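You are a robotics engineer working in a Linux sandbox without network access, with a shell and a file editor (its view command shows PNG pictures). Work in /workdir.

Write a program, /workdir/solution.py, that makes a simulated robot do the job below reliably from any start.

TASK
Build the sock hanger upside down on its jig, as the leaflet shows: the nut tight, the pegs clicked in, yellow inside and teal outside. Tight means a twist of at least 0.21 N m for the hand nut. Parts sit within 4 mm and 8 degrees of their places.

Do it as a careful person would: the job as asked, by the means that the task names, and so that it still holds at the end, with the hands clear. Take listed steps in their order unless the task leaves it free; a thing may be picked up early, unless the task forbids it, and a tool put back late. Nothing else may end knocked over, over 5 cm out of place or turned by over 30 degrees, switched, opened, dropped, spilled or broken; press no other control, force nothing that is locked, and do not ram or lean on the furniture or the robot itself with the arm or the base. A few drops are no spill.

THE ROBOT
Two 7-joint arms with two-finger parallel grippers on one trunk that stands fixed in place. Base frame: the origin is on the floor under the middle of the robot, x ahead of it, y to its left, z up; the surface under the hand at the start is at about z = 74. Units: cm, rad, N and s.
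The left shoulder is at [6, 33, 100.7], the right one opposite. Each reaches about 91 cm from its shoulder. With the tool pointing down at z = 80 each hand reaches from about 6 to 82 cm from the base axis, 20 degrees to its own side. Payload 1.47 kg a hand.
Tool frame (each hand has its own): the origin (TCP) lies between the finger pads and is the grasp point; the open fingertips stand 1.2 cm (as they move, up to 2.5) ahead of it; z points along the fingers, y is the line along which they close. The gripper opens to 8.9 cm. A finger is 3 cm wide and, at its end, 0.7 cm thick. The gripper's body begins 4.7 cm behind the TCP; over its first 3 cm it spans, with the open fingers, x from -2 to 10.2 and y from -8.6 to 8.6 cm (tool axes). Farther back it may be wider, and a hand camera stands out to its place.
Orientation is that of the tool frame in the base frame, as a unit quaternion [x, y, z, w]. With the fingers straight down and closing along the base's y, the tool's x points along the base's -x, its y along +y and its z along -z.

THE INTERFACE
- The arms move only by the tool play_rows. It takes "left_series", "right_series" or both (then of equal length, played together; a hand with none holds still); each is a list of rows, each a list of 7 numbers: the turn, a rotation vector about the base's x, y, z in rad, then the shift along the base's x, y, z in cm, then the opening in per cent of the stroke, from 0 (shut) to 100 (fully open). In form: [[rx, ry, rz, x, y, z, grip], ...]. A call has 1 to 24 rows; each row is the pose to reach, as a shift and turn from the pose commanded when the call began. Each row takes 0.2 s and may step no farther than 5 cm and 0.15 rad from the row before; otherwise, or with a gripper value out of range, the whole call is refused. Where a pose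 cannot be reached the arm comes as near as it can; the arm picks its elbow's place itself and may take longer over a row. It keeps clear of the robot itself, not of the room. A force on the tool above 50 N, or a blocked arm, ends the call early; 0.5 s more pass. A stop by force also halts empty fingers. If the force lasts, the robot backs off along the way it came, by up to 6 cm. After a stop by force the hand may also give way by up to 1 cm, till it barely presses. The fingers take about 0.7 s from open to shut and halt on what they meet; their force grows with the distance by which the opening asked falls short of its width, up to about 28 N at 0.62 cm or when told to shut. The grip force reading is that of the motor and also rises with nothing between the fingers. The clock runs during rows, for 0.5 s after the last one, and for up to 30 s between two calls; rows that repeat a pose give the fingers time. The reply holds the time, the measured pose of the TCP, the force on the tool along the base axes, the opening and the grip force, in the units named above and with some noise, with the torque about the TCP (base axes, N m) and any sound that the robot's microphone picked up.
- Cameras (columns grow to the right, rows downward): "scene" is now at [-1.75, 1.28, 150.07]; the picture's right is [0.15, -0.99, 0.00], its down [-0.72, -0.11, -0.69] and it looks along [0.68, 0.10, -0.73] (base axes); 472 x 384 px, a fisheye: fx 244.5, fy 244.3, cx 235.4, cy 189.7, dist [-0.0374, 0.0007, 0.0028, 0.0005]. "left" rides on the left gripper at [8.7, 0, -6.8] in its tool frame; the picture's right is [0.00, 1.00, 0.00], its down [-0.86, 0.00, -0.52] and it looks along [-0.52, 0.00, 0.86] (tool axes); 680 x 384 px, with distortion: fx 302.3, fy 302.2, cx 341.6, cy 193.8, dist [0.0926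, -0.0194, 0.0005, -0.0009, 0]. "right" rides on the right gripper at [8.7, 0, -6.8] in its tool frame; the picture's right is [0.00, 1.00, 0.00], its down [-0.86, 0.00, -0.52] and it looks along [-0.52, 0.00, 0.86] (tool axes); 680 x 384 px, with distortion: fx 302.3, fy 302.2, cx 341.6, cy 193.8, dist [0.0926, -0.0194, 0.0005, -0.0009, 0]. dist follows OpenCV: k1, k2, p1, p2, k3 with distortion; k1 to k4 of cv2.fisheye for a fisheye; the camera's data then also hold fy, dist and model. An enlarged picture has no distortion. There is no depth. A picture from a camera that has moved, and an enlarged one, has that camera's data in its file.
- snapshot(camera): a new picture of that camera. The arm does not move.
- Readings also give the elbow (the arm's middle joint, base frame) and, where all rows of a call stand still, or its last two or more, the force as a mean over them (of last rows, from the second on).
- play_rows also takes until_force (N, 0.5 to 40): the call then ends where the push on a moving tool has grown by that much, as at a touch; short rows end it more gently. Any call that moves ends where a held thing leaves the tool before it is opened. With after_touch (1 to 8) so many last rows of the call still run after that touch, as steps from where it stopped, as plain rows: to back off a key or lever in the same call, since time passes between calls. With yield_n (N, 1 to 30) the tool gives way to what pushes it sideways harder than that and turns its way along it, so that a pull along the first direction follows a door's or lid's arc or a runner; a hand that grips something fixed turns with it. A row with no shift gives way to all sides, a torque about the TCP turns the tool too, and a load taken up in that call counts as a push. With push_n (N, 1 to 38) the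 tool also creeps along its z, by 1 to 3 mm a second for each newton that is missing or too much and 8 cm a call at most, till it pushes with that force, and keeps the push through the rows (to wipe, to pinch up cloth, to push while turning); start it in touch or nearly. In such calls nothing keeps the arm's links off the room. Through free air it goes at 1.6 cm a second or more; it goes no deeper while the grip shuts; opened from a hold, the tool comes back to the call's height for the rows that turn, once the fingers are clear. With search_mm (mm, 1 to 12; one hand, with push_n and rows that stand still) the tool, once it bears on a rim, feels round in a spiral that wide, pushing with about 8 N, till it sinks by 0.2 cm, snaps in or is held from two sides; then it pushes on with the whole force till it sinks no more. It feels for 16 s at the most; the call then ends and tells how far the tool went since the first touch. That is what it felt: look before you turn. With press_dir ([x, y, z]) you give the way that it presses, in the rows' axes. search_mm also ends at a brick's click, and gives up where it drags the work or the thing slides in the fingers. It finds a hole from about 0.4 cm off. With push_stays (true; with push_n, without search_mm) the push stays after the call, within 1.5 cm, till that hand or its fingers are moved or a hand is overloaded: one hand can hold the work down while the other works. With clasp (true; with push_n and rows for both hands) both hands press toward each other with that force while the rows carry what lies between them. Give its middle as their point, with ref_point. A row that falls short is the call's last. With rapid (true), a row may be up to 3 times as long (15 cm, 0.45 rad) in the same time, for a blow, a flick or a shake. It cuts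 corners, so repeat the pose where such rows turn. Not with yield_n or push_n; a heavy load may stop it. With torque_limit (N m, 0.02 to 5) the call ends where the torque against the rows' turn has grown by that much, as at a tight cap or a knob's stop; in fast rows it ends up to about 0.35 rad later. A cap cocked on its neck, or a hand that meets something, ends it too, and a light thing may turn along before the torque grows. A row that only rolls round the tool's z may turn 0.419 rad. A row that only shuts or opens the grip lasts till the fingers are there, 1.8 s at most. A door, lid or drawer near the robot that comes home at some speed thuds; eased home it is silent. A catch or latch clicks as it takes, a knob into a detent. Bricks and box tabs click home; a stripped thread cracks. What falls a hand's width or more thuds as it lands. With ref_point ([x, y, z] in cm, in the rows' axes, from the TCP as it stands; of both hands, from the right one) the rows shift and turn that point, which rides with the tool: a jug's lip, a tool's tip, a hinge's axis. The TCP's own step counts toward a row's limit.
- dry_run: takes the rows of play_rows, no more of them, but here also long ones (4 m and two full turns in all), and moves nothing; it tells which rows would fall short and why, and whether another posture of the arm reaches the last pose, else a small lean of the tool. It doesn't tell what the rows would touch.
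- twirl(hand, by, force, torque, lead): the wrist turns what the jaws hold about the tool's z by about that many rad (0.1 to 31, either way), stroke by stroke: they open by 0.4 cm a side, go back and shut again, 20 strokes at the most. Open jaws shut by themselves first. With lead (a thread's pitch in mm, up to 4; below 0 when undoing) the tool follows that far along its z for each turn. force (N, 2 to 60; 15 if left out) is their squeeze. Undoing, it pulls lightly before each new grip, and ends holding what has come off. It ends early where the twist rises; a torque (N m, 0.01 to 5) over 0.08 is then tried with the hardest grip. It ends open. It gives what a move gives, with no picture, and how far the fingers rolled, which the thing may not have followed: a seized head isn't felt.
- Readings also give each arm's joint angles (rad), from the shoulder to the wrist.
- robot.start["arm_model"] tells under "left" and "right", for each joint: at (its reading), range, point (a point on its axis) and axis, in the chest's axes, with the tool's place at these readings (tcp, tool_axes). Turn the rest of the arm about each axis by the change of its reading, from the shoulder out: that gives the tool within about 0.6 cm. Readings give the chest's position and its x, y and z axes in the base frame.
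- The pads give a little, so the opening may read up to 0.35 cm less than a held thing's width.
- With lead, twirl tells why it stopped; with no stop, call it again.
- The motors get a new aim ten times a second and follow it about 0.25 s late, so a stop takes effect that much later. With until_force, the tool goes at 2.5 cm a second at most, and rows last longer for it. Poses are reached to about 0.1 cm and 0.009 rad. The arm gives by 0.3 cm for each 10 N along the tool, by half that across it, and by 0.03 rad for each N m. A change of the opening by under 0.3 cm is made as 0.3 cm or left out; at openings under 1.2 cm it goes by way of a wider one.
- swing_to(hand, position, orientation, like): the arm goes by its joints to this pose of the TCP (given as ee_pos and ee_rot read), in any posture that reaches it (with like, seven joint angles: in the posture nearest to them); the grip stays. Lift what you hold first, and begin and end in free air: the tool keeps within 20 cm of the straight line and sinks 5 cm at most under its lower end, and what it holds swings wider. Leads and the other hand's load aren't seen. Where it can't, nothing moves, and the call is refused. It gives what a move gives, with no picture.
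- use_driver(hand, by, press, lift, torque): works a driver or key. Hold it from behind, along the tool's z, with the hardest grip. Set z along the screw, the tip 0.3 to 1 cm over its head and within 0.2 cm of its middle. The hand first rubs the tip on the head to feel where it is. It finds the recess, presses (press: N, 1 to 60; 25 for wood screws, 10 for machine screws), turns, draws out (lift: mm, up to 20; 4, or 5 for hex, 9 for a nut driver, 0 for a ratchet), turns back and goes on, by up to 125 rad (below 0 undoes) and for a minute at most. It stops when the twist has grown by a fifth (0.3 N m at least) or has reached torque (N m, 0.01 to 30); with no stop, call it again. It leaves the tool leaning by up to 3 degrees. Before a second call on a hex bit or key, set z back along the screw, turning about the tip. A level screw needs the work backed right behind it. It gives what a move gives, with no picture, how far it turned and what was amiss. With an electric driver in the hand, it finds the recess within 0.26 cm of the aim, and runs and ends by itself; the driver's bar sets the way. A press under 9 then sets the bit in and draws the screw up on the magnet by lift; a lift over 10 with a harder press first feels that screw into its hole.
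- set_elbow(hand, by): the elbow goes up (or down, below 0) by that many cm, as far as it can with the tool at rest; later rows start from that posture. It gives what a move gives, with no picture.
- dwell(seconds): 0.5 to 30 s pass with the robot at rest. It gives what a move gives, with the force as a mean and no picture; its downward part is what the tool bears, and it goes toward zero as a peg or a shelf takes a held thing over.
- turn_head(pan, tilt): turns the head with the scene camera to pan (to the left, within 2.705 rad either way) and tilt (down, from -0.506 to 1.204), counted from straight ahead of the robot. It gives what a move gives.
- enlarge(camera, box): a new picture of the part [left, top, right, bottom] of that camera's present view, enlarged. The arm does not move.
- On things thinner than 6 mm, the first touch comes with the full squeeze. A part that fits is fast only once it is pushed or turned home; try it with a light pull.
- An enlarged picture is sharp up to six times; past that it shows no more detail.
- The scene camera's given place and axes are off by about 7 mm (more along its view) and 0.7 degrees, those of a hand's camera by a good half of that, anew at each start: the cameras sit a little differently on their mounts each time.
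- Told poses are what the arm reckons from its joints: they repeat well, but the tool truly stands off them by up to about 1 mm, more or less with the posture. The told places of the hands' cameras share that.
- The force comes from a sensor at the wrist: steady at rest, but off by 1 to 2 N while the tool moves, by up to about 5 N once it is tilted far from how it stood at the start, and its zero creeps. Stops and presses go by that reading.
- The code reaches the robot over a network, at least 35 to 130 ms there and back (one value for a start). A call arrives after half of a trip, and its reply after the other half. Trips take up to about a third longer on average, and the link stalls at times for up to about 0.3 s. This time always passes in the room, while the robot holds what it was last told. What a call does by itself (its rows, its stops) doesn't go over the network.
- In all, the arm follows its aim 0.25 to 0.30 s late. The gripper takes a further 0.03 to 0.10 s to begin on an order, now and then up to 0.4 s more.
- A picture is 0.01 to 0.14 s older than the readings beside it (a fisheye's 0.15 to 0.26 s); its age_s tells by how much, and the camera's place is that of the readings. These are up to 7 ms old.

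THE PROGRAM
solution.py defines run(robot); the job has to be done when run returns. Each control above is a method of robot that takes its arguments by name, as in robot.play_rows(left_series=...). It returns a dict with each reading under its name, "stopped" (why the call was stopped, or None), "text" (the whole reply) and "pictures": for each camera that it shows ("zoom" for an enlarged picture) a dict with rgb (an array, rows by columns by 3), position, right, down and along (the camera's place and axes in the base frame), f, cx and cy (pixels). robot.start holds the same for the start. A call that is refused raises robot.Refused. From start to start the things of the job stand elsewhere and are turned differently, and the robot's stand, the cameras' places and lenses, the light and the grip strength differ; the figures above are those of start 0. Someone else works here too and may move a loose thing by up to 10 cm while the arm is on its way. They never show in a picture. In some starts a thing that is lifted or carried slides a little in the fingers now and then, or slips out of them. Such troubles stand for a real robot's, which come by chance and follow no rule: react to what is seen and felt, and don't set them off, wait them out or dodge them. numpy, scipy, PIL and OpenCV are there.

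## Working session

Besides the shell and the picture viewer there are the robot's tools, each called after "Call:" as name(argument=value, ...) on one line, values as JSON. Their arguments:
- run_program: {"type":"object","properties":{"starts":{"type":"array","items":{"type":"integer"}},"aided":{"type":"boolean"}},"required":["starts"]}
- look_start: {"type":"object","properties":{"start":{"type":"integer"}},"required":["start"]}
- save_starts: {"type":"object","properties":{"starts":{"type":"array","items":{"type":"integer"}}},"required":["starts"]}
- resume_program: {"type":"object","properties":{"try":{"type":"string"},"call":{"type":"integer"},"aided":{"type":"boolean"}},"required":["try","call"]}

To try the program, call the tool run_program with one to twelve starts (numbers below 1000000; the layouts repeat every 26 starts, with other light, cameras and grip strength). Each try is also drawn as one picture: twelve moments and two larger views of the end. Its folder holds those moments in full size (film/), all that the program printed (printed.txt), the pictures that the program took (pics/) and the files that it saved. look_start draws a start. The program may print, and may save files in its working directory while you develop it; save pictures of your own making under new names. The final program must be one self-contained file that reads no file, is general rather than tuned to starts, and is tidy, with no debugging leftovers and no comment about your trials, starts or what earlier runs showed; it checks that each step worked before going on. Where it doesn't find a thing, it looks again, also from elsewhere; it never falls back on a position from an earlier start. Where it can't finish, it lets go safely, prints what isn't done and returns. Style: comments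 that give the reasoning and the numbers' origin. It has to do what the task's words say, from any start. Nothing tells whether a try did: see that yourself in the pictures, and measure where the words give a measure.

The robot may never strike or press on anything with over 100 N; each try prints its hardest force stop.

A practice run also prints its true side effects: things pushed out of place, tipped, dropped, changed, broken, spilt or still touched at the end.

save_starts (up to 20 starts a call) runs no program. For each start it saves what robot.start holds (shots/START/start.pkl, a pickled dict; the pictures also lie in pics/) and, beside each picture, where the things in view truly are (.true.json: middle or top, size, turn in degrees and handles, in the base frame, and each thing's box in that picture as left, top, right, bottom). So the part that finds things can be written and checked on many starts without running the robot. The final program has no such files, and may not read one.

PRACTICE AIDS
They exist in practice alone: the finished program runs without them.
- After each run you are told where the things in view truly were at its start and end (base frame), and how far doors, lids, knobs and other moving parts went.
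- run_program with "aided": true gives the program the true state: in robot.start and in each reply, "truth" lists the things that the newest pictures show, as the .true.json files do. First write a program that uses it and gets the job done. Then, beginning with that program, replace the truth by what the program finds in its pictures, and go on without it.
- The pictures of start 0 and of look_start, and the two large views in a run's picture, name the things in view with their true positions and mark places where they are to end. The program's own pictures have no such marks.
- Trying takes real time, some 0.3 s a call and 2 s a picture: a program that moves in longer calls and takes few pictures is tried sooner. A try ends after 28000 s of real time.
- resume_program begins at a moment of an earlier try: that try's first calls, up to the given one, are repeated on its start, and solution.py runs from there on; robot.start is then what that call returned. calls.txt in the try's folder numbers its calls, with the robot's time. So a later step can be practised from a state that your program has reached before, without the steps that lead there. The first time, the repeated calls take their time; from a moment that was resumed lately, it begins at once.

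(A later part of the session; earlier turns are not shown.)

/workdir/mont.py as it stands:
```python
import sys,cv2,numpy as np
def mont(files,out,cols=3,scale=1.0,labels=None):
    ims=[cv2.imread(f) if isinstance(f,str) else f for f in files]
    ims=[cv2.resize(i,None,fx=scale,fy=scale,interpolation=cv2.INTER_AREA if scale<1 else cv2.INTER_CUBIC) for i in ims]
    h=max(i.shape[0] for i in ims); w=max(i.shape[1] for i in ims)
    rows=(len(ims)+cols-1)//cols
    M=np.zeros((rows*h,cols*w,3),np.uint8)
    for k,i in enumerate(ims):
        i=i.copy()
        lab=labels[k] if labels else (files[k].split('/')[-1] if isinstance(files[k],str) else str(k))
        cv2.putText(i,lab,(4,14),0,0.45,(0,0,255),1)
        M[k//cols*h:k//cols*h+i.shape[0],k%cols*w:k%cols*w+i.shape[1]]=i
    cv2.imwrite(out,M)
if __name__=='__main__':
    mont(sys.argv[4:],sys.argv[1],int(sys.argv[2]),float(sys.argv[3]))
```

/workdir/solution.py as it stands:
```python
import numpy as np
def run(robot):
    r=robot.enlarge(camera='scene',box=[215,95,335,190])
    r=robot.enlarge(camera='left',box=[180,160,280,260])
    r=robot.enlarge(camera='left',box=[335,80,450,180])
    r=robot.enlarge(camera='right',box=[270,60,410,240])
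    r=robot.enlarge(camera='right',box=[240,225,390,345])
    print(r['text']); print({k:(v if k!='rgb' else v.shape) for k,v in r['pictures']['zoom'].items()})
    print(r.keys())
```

View /workdir/my/m.png

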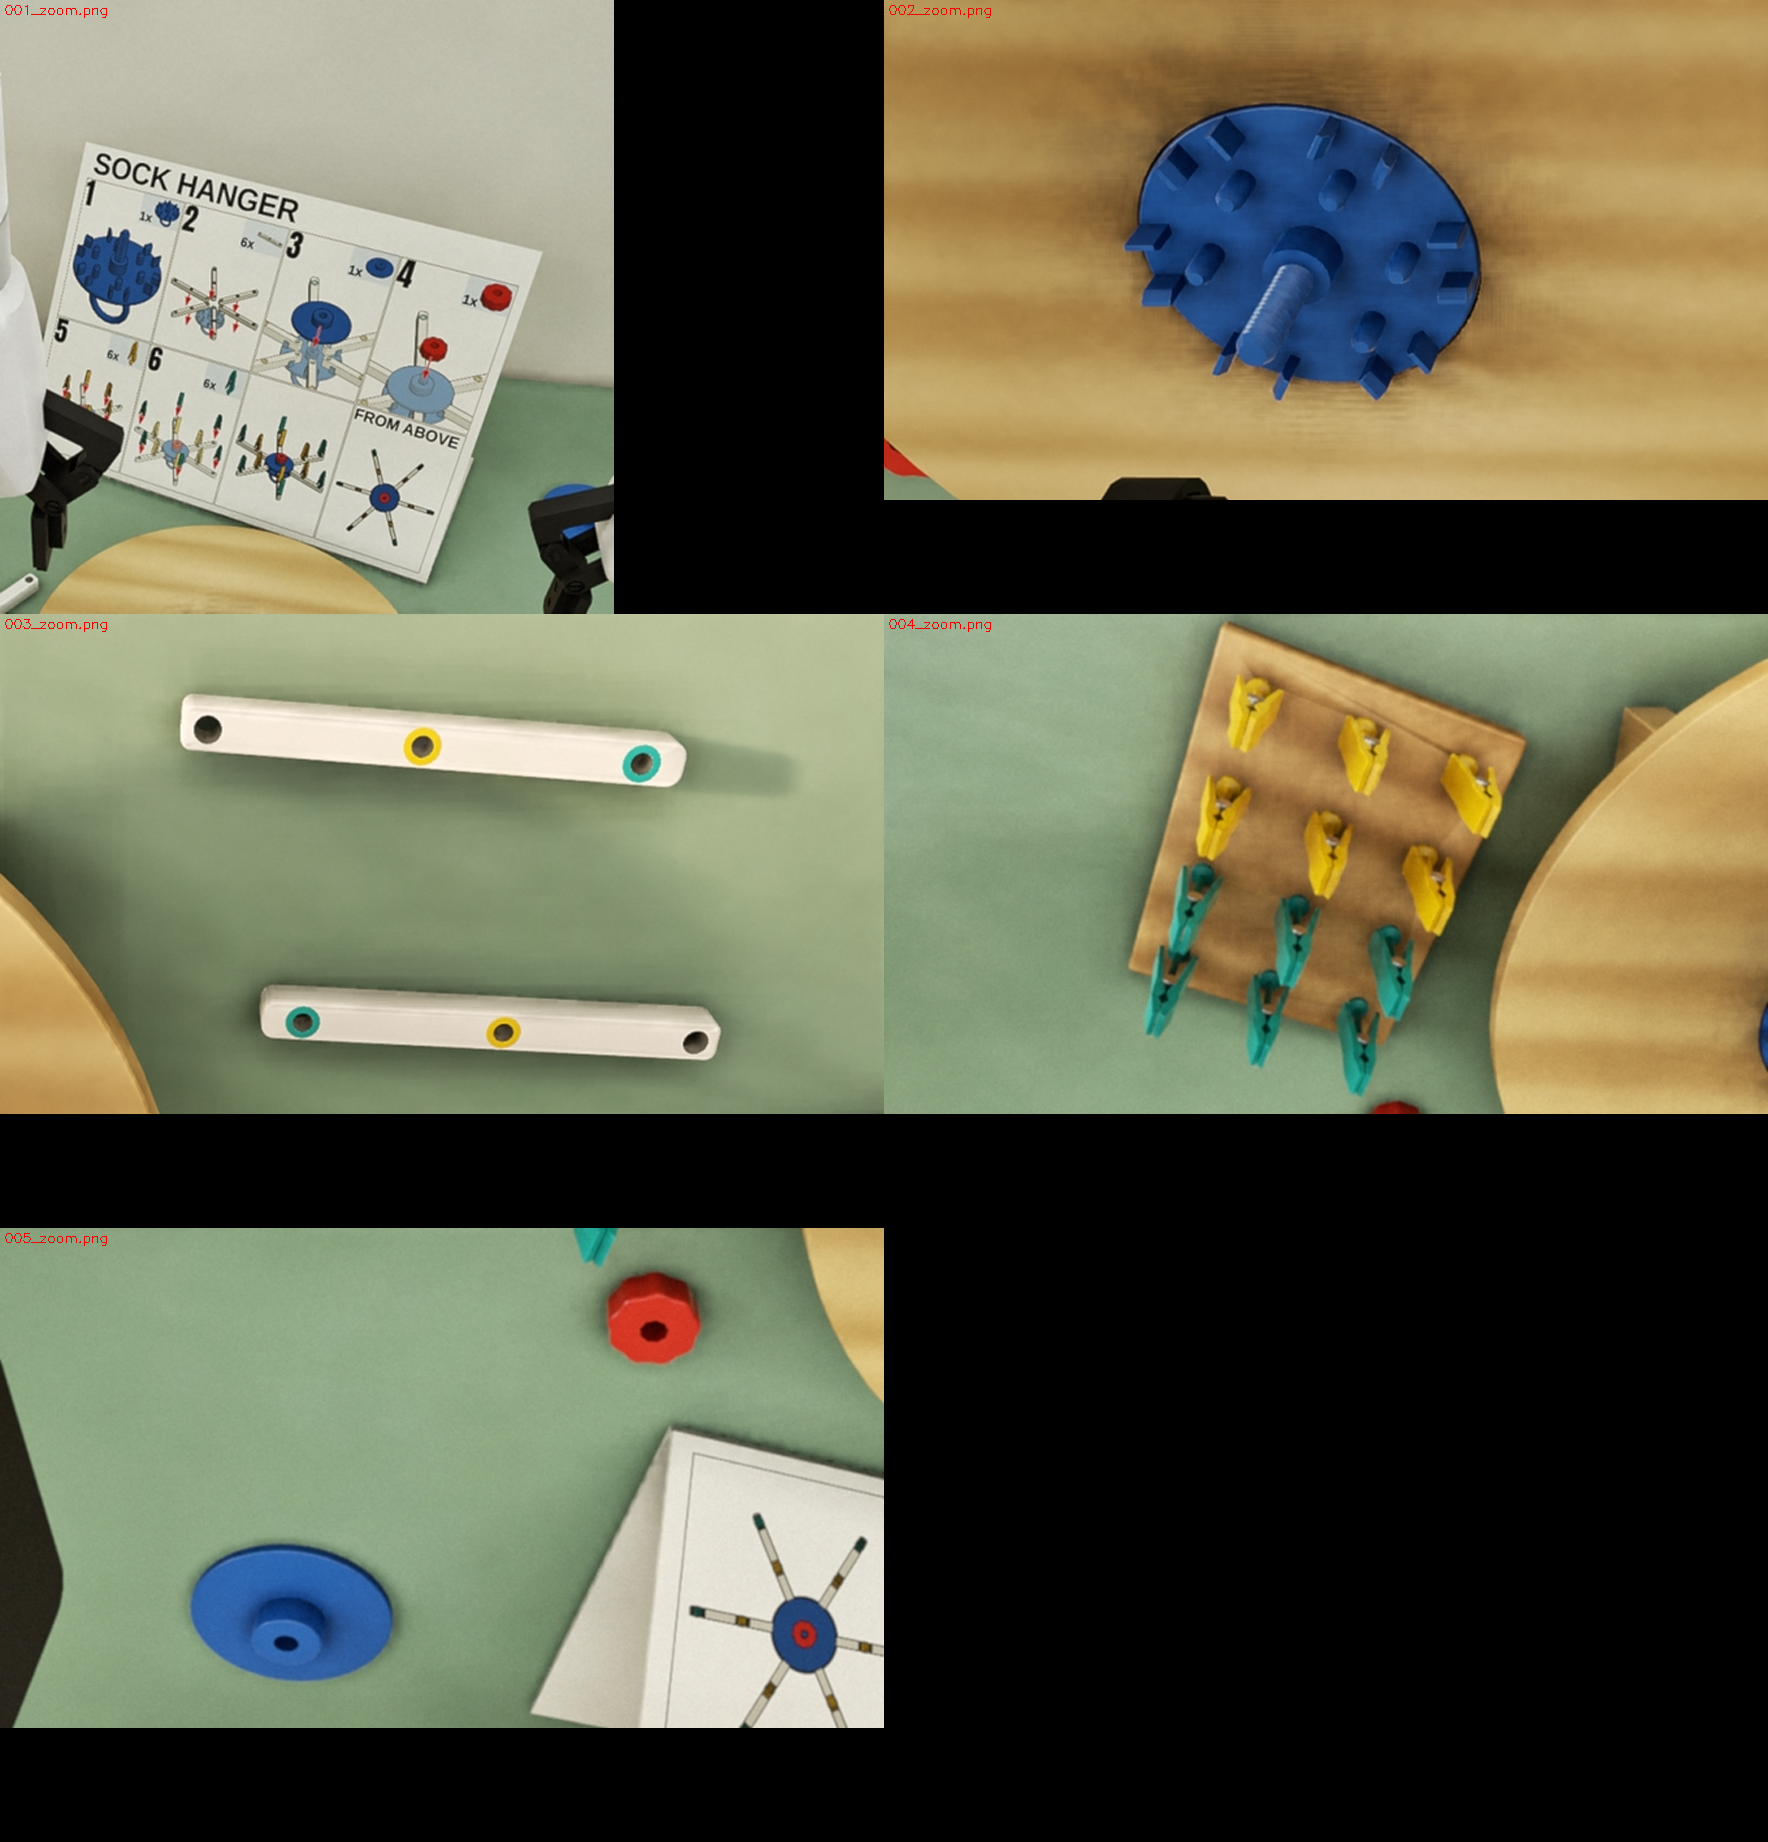

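```bash
cd /workdir; cat > base.py <<'E'
import numpy as np, cv2, time, pickle
from scipy.spatial.transform import Rotation as Rot
DOWN=np.diag([-1.,1.,-1.])
def rz(a): return Rot.from_rotvec([0,0,a]).as_matrix()
def down(yaw,lean=0.): return rz(yaw)@DOWN@Rot.from_rotvec([0,lean,0]).as_matrix()
class Arm:
    def __init__(s,robot,side):
        s.robot=robot; s.side=side; s.grip=100.; s.take(robot.start)
    def take(s,r):
        if s.side+'_ee_pos' in r:
            s.r=r; s.p=np.array(r[s.side+'_ee_pos'],float); s.R=Rot.from_quat(r[s.side+'_ee_rot']).as_matrix()
        return r
    def play(s,rows,**k):
        return s.take(s.robot.play_rows(**{s.side+'_series':[[float(v) for v in r] for r in rows]},**k))
    def go(s,p,R=None,grip=None,step=3.,**k):
        if grip is not None: s.grip=grip
        R=s.R if R is None else R
        while True:
            d=np.array(p)-s.p; w=Rot.from_matrix(R@s.R.T).as_rotvec()
            n=int(max(1,np.ceil(np.linalg.norm(d)/step),np.ceil(np.linalg.norm(w)/0.14)))
            m=min(n,24)
            r=s.play([[*(w*(i+1)/n),*(d*(i+1)/n),s.grip] for i in range(m)],**k)
            if m==n or r['stopped']: return r
E
cat > ex1.py <<'E'
def run(robot):
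    L=Arm(robot,'left'); Rr=Arm(robot,'right')
    print(robot.start['truth'] if 'truth' in robot.start else None)
    t=time.time()
    r=L.go([40,30,105],down(0)); print(time.time()-t, r['text'], r['pictures'].keys(), r.keys())
    r=Rr.go([45,-30,105],down(0)); print(time.time()-t)
    for box in [[228,100,280,145],[270,110,325,160],[215,135,270,180],[260,145,315,195]]:
        robot.enlarge(camera='scene',box=box)
    print(time.time()-t)
    r=L.go([50,0,100],down(0)); print(r['text'])
    robot.snapshot(camera='left')
    robot.enlarge(camera='left',box=[240,110,440,310])
    r=L.go([55,0,98],down(0,0.5)); print(r['text'])
    robot.snapshot(camera='left')
    print(time.time()-t)
E
cat base.py ex1.py > solution.py
```

```text
(no output)
```

Call:
run_program(starts=[0], aided=true)

```text
start 0: the program ran to its end; ended at 9 s after 11 calls; force stops 0; side effects: none; picture: runs/004_start0/film.png
truly, at the start (base frame, cm): hanger arm middle [38.6, 21.5, 74.7], turned 85.0 degrees; hanger arm middle [47.0, 23.8, 74.7], turned -94.0 degrees; hanger arm middle [70.8, 32.1, 74.7], turned 86.0 degrees; hanger arm middle [52.3, 34.4, 74.7], turned 106.0 degrees; hanger arm middle [63.0, 35.4, 74.7], turned 103.0 degrees; hanger arm middle [58.3, 20.6, 74.7], turned 142.0 degrees; locking disc middle [80.6, -34.9, 74.8], turned 52.0 degrees; hand nut middle [63.2, -19.8, 74.7], turned -114.0 degrees; yellow swivel peg middle [42.6, -17.7, 78.3], turned -110.0 degrees; yellow swivel peg middle [41.0, -21.9, 78.3], turned -110.0 degrees; yellow swivel peg middle [39.5, -26.1, 78.3], turned -110.0 degrees; yellow swivel peg middle [46.5, -19.1, 78.3], turned -110.0 degrees; yellow swivel peg middle [45.0, -23.3, 78.3], turned -110.0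 degrees; yellow swivel peg middle [43.4, -27.6, 78.3], turned -110.0 degrees; teal swivel peg middle [50.5, -20.6, 78.3], turned -110.0 degrees; teal swivel peg middle [48.9, -24.8, 78.3], turned -110.0 degrees
truly, at the end (base frame, cm): hanger arm middle [38.6, 21.5, 74.7], turned 85.0 degrees; hanger arm middle [47.0, 23.8, 74.7], turned -94.0 degrees; hanger arm middle [70.8, 32.1, 74.7], turned 86.0 degrees; hanger arm middle [52.3, 34.4, 74.7], turned 106.0 degrees; hanger arm middle [63.0, 35.4, 74.7], turned 103.0 degrees; hanger arm middle [58.3, 20.6, 74.7], turned 142.0 degrees; locking disc middle [80.6, -34.9, 74.8], turned 52.0 degrees; hand nut middle [63.2, -19.8, 74.7], turned -114.0 degrees; yellow swivel peg middle [42.6, -17.7, 78.3], turned -110.0 degrees; yellow swivel peg middle [41.0, -21.9, 78.3], turned -110.0 degrees; yellow swivel peg middle [39.5, -26.1, 78.3], turned -110.0 degrees; yellow swivel peg middle [46.5, -19.1, 78.3], turned -110.0 degrees; yellow swivel peg middle [45.0, -23.3, 78.3], turned -110.0 degrees; yellow swivel peg middle [43.4, -27.6, 78.3], turned -110.0 degrees; teal swivel peg middle [50.5, -20.6, 78.3], turned -110.0 degrees; teal swivel peg middle [48.9, -24.8, 78.3], turned -110.0 degrees
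454, -2.414]
right_elbow: [6.2, -48.61, 126.11]
left joints allow a turn about the tool's z of: [1.396, -6.283]
chest position: [0.01, -0.02, 100.71]
chest axes: [[1.0, 0.0, 0.0], [0.0, 1.0, 0.0], [0.0, 0.0, 1.0]]
head pan, tilt: [0.15, 0.815] dict_keys([]) dict_keys(['stopped', 'text', 't', 'left_ee_pos', 'left_ee_rot', 'left_contact_force', 'left_ft_torque', 'left_grip_width', 'left_grasp_force', 'left_joint angles', 'left_elbow', 'right_ee_pos', 'right_ee_rot', 'right_contact_force', 'right_ft_torque', 'right_grip_width', 'right_grasp_force', 'right_joint angles', 'right_elbow', "left joints allow a turn about the tool's z of", 'chest position', 'chest axes', 'head pan, tilt', 'truth', 'pictures'])
3.344618082046509
6.569050073623657
t: 6.7
left_ee_pos: [50.02, 0.02, 100.05]
left_ee_rot: [-0.002, 1.0, 0.0, 0.002]
left_contact_force: [0.2, -0.4, 0.7]
left_ft_torque: [0.06, 0.02, 0.0]
left_grip_width: 8.89
left_grasp_force: 0.1
left_joint angles: [0.988, 0.269, -0.398, 1.63, 0.106, 1.26, -2.567]
left_elbow: [14.49, 23.69, 127.69]
right_ee_pos: [45.0, -30.03, 104.99]
right_ee_rot: [0.0, 1.0, -0.001, 0.0]
right_contact_force: [0.1, 0.0, -0.4]
right_ft_torque: [0.01, 0.02, 0.0]
right_grip_width: 8.89
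right_grasp_force: 0.0
right_joint angles: [1.33, -0.628, -0.951, 2.079, -0.503, 1.475, -2.608]
right_elbow: [6.59, -48.41, 126.21]
left joints allow a turn about the tool's z of: [0.524, -6.109]
chest position: [0.01, -0.02, 100.71]
chest axes: [[1.0, 0.0, 0.0], [0.0, 1.0, 0.0], [0.0, 0.0, 1.0]]
head pan, tilt: [0.15, 0.815]
t: 8.7
left_ee_pos: [54.53, 0.02, 98.21]
left_ee_rot: [0.002, 0.975, -0.004, -0.222]
left_contact_force: [0.1, -0.5, 0.2]
left_ft_torque: [0.08, 0.0, -0.04]
left_grip_width: 8.89
left_grasp_force: 0.1
left_joint angles: [0.578, 0.99, -0.309, 0.506, 0.471, 2.066, -2.653]
left_elbow: [29.7, 19.5, 112.6]
left hand out of reach, approached as far as the arm can: row 4 (row 4: the arm is stretched; short by 0.5 cm and 0.052 rad)
right_ee_pos: [45.01, -30.02, 104.99]
right_ee_rot: [0.0, 1.0, 0.0, 0.001]
right_contact_force: [-0.1, -0.3, -0.2]
right_ft_torque: [0.04, -0.02, 0.0]
right_grip_width: 8.89
right_grasp_force: 0.1
right_joint angles: [1.33, -0.628, -0.951, 2.08, -0.503, 1.473, -2.608]
right_elbow: [6.59, -48.41, 126.21]
left joints allow a turn about the tool's z of: [0.349, -5.76]
chest position: [0.02, -0.02, 100.71]
chest axes: [[1.0, 0.0001, 0.0], [-0.0001, 1.0, 0.0], [0.0, 0.0, 1.0]]
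head pan, tilt: [0.15, 0.815]
14.856067180633545
```

```bash
cd /workdir; d=$(ls -d runs/* | tail -1); cat $d/printed.txt | cut -c1-1500; ls $d/pics; cat $d/calls.txt
```

```text
[{'name': 'hanger arm', 'centre': [38.6, 21.5, 74.7], 'size': [13.7, 1.2, 1.4], 'yaw': 85.0, 'tilt': 0, 'foot_top_z': [74.0, 75.4]}, {'name': 'hanger arm', 'centre': [47.0, 23.8, 74.7], 'size': [13.7, 1.2, 1.4], 'yaw': -94.0, 'tilt': 0, 'foot_top_z': [74.0, 75.4]}, {'name': 'hanger arm', 'centre': [70.8, 32.1, 74.7], 'size': [13.7, 1.2, 1.4], 'yaw': 86.0, 'tilt': 0, 'foot_top_z': [74.0, 75.4]}, {'name': 'hanger arm', 'centre': [52.3, 34.4, 74.7], 'size': [13.7, 1.2, 1.4], 'yaw': 106.0, 'tilt': 0, 'foot_top_z': [74.0, 75.4]}, {'name': 'hanger arm', 'centre': [63.0, 35.4, 74.7], 'size': [13.7, 1.2, 1.4], 'yaw': 103.0, 'tilt': 0, 'foot_top_z': [74.0, 75.4]}, {'name': 'hanger arm', 'centre': [58.3, 20.6, 74.7], 'size': [13.7, 1.2, 1.4], 'yaw': 142.0, 'tilt': 0, 'foot_top_z': [74.0, 75.4]}, {'name': 'locking disc', 'centre': [80.6, -34.9, 74.8], 'size': [8.8, 8.8, 1.6], 'yaw': 52.0, 'tilt': 0, 'foot_top_z': [74.0, 75.6]}, {'name': 'hand nut', 'centre': [63.2, -19.8, 74.7], 'size': [3.3, 3.2, 1.4], 'yaw': -114.0, 'tilt': 0, 'foot_top_z': [74.0, 75.4]}, {'name': 'yellow swivel peg', 'centre': [42.6, -17.7, 78.3], 'size': [1.8, 1.2, 7.3], 'yaw': -110.0, 'tilt': 0, 'foot_top_z': [74.7, 82.0]}, {'name': 'yellow swivel peg', 'centre': [41.0, -21.9, 78.3], 'size': [1.8, 1.2, 7.3], 'yaw': -110.0, 'tilt': 0, 'foot_top_z': [74.7, 82.0]}, {'name': 'yellow swivel peg', 'centre': [39.5, -26.1, 78.3], 'size': [1.8, 1.2, 7.3], 'yaw': -110.0, 'tilt': 0, 'foot_top_z': [74.7, 82.0]}, {'name': 'yell
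1.930267095565796 t: 1.9
left_ee_pos: [39.96, 29.99, 105.0]
left_ee_rot: [-0.001, 1.0, 0.001, -0.001]
left_contact_force: [0.0, -0.4, 0.2]
left_ft_torque: [0.07, -0.02, -0.01]
left_grip_width: 8.89
left_grasp_force: 0.1
left_joint angles: [0.815, -0.574, -0.555, 2.236, -0.295, 1.417, -2.758]
left_elbow: [-0.3, 43.79, 127.7]
right_ee_pos: [40.16, -22.94, 104.32]
right_ee_rot: [0.0, 1.0, 0.0, 0.0]
right_contact_force: [-0.1, -0.1, 0.0]
right_ft_torque: [0.02, -0.01, 0.0]
right_grip_width: 8.89
right_grasp_force: 0.0
right_joint angles: [1.34, -0.663, -0.789, 2.204, -0.457, 1.454, -2.414]
right_elbow: [6.2, -48.61, 126.11]
left joints allow a turn about the tool's z of: [1.396, -6.283]
chest position: [0.01, -0.02, 100.71]
chest axes: [[1.0, 0.0, 0.0], [0.0, 1.0, 0.0], [0.0, 0.0, 1.0]]
head pan, tilt: [0.15, 0.815] dict_keys([]) dict_keys(['stopped', 'text', 't', 'left_ee_pos', 'left_ee_rot', 'left_contact_force', 'left_ft_torque', 'left_grip_width', 'left_grasp_force', 'left_joint angles', 'left_elbow', 'right_ee_pos', 'right_ee_rot', 'right_contact_force', 'right_ft_torque', 'right_grip_width', 'right_grasp_force', 'right_joint angles', 'right_elbow', "left joints allow a turn about the tool's z of", 'chest position', 'chest axes', 'head pan, tilt', 'truth', 'pictures'])
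3.344618082046509
6.569050073623657
t: 6.7
left_ee_pos: [50.02, 0.02, 100.05]
left_ee_rot: [-0.002, 1.0, 0.0, 0.002]
left_contact_force: [0.2, -0.4, 0.7]
left_ft_torque: [0.06, 0.02, 0.0]
left_grip_width: 8.89
left_grasp_force: 0.1
left_joint angles: [0.988, 0.269, -0.398, 1.63, 0.106, 1.26, -2.567]
left_elbow: [14.49, 23.69, 127.69]
right_ee_pos: [45.0, -30.03, 104.99]
right_ee_rot: [0.0, 1.0, -0.001, 0.0]
right_contact_force: [0.1, 0.0, -0.4]
right_ft_torque: [0.01, 0.02, 0.0]
right_grip_width: 8.89
right_grasp_force: 0.0
right_joint angles: [1.33, -0.628, -0.951, 2.079, -0.503, 1.475, -2.608]
right_elbow: [6.59, -48.41, 126.21]
left joints allow a turn about the tool's z of: [0.524, -6.109]
chest position: [0.01, -0.02, 100.71]
chest axes: [[1.0, 0.0, 0.0], [0.0, 1.0, 0.0], [0.0, 0.0, 1.0]]
head pan, tilt: [0.15, 0.815]
t: 8.7
left_ee_pos: [54.53, 0.02, 98.21]
left_ee_rot: [0.002, 0.975, -0.004, -0.222]
left_contact_force: [0.1, -0.5, 0.2]
left_ft_torque: [0.08, 0.0, -0.04]
left_grip_width: 8.89
left_grasp_force: 0.1
left_joint angles: [0.578, 0.99, -0.309, 0.506, 0.471, 2.066, -2.653]
left_elbow: [29.7, 19.5, 112.6]
left hand out of reach, approached as far as the arm can: row 4 (row 4: the arm is stretched; short by 0.5 cm and 0.052 rad)
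right_ee_pos: [45.01, -30.02, 104.99]
right_ee_rot: [0.0, 1.0, 0.0, 0.001]
right_contact_force: [-0.1, -0.3, -0.2]
right_ft_torque: [0.04, -0.02, 0.0]
right_grip_width: 8.89
right_grasp_force: 0.1
right_joint angles: [1.33, -0.628, -0.951, 2.08, -0.503, 1.473, -2.608]
right_elbow: [6.59, -48.41, 126.21]
left joints allow a turn about the tool's z of: [0.349, -5.76]
chest position: [0.02, -0.02, 100.71]
chest axes: [[1.0, 0.0001, 0.0], [-0.0001, 1.0, 0.0], [0.0, 0.0, 1.0]]
head pan, tilt: [0.15, 0.815]
14.856067180633545
000_left.json
000_left.png
000_right.json
000_right.png
000_scene.json
000_scene.png
003_zoom.json
003_zoom.png
004_zoom.json
004_zoom.png
005_zoom.json
005_zoom.png
006_zoom.json
006_zoom.png
009_left.json
009_left.png
010_zoom.json
010_zoom.png
012_left.json
012_left.png
1 1.9 s play_rows
2 3.3 s play_rows
3 3.4 s enlarge
4 3.5 s enlarge
5 3.7 s enlarge
6 3.8 s enlarge
7 6.7 s play_rows
8 7.0 s snapshot
9 7.2 s enlarge
10 8.7 s play_rows
11 8.8 s snapshot
```

```bash
cd /workdir; python3 mont.py my/m.png 2 1.5 runs/004_start0/pics/00[3-6]_zoom.png;  python3 mont.py my/m2.png 2 1.3 runs/004_start0/pics/009_left.png runs/004_start0/pics/01*.png
```

```text
(no output)
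```

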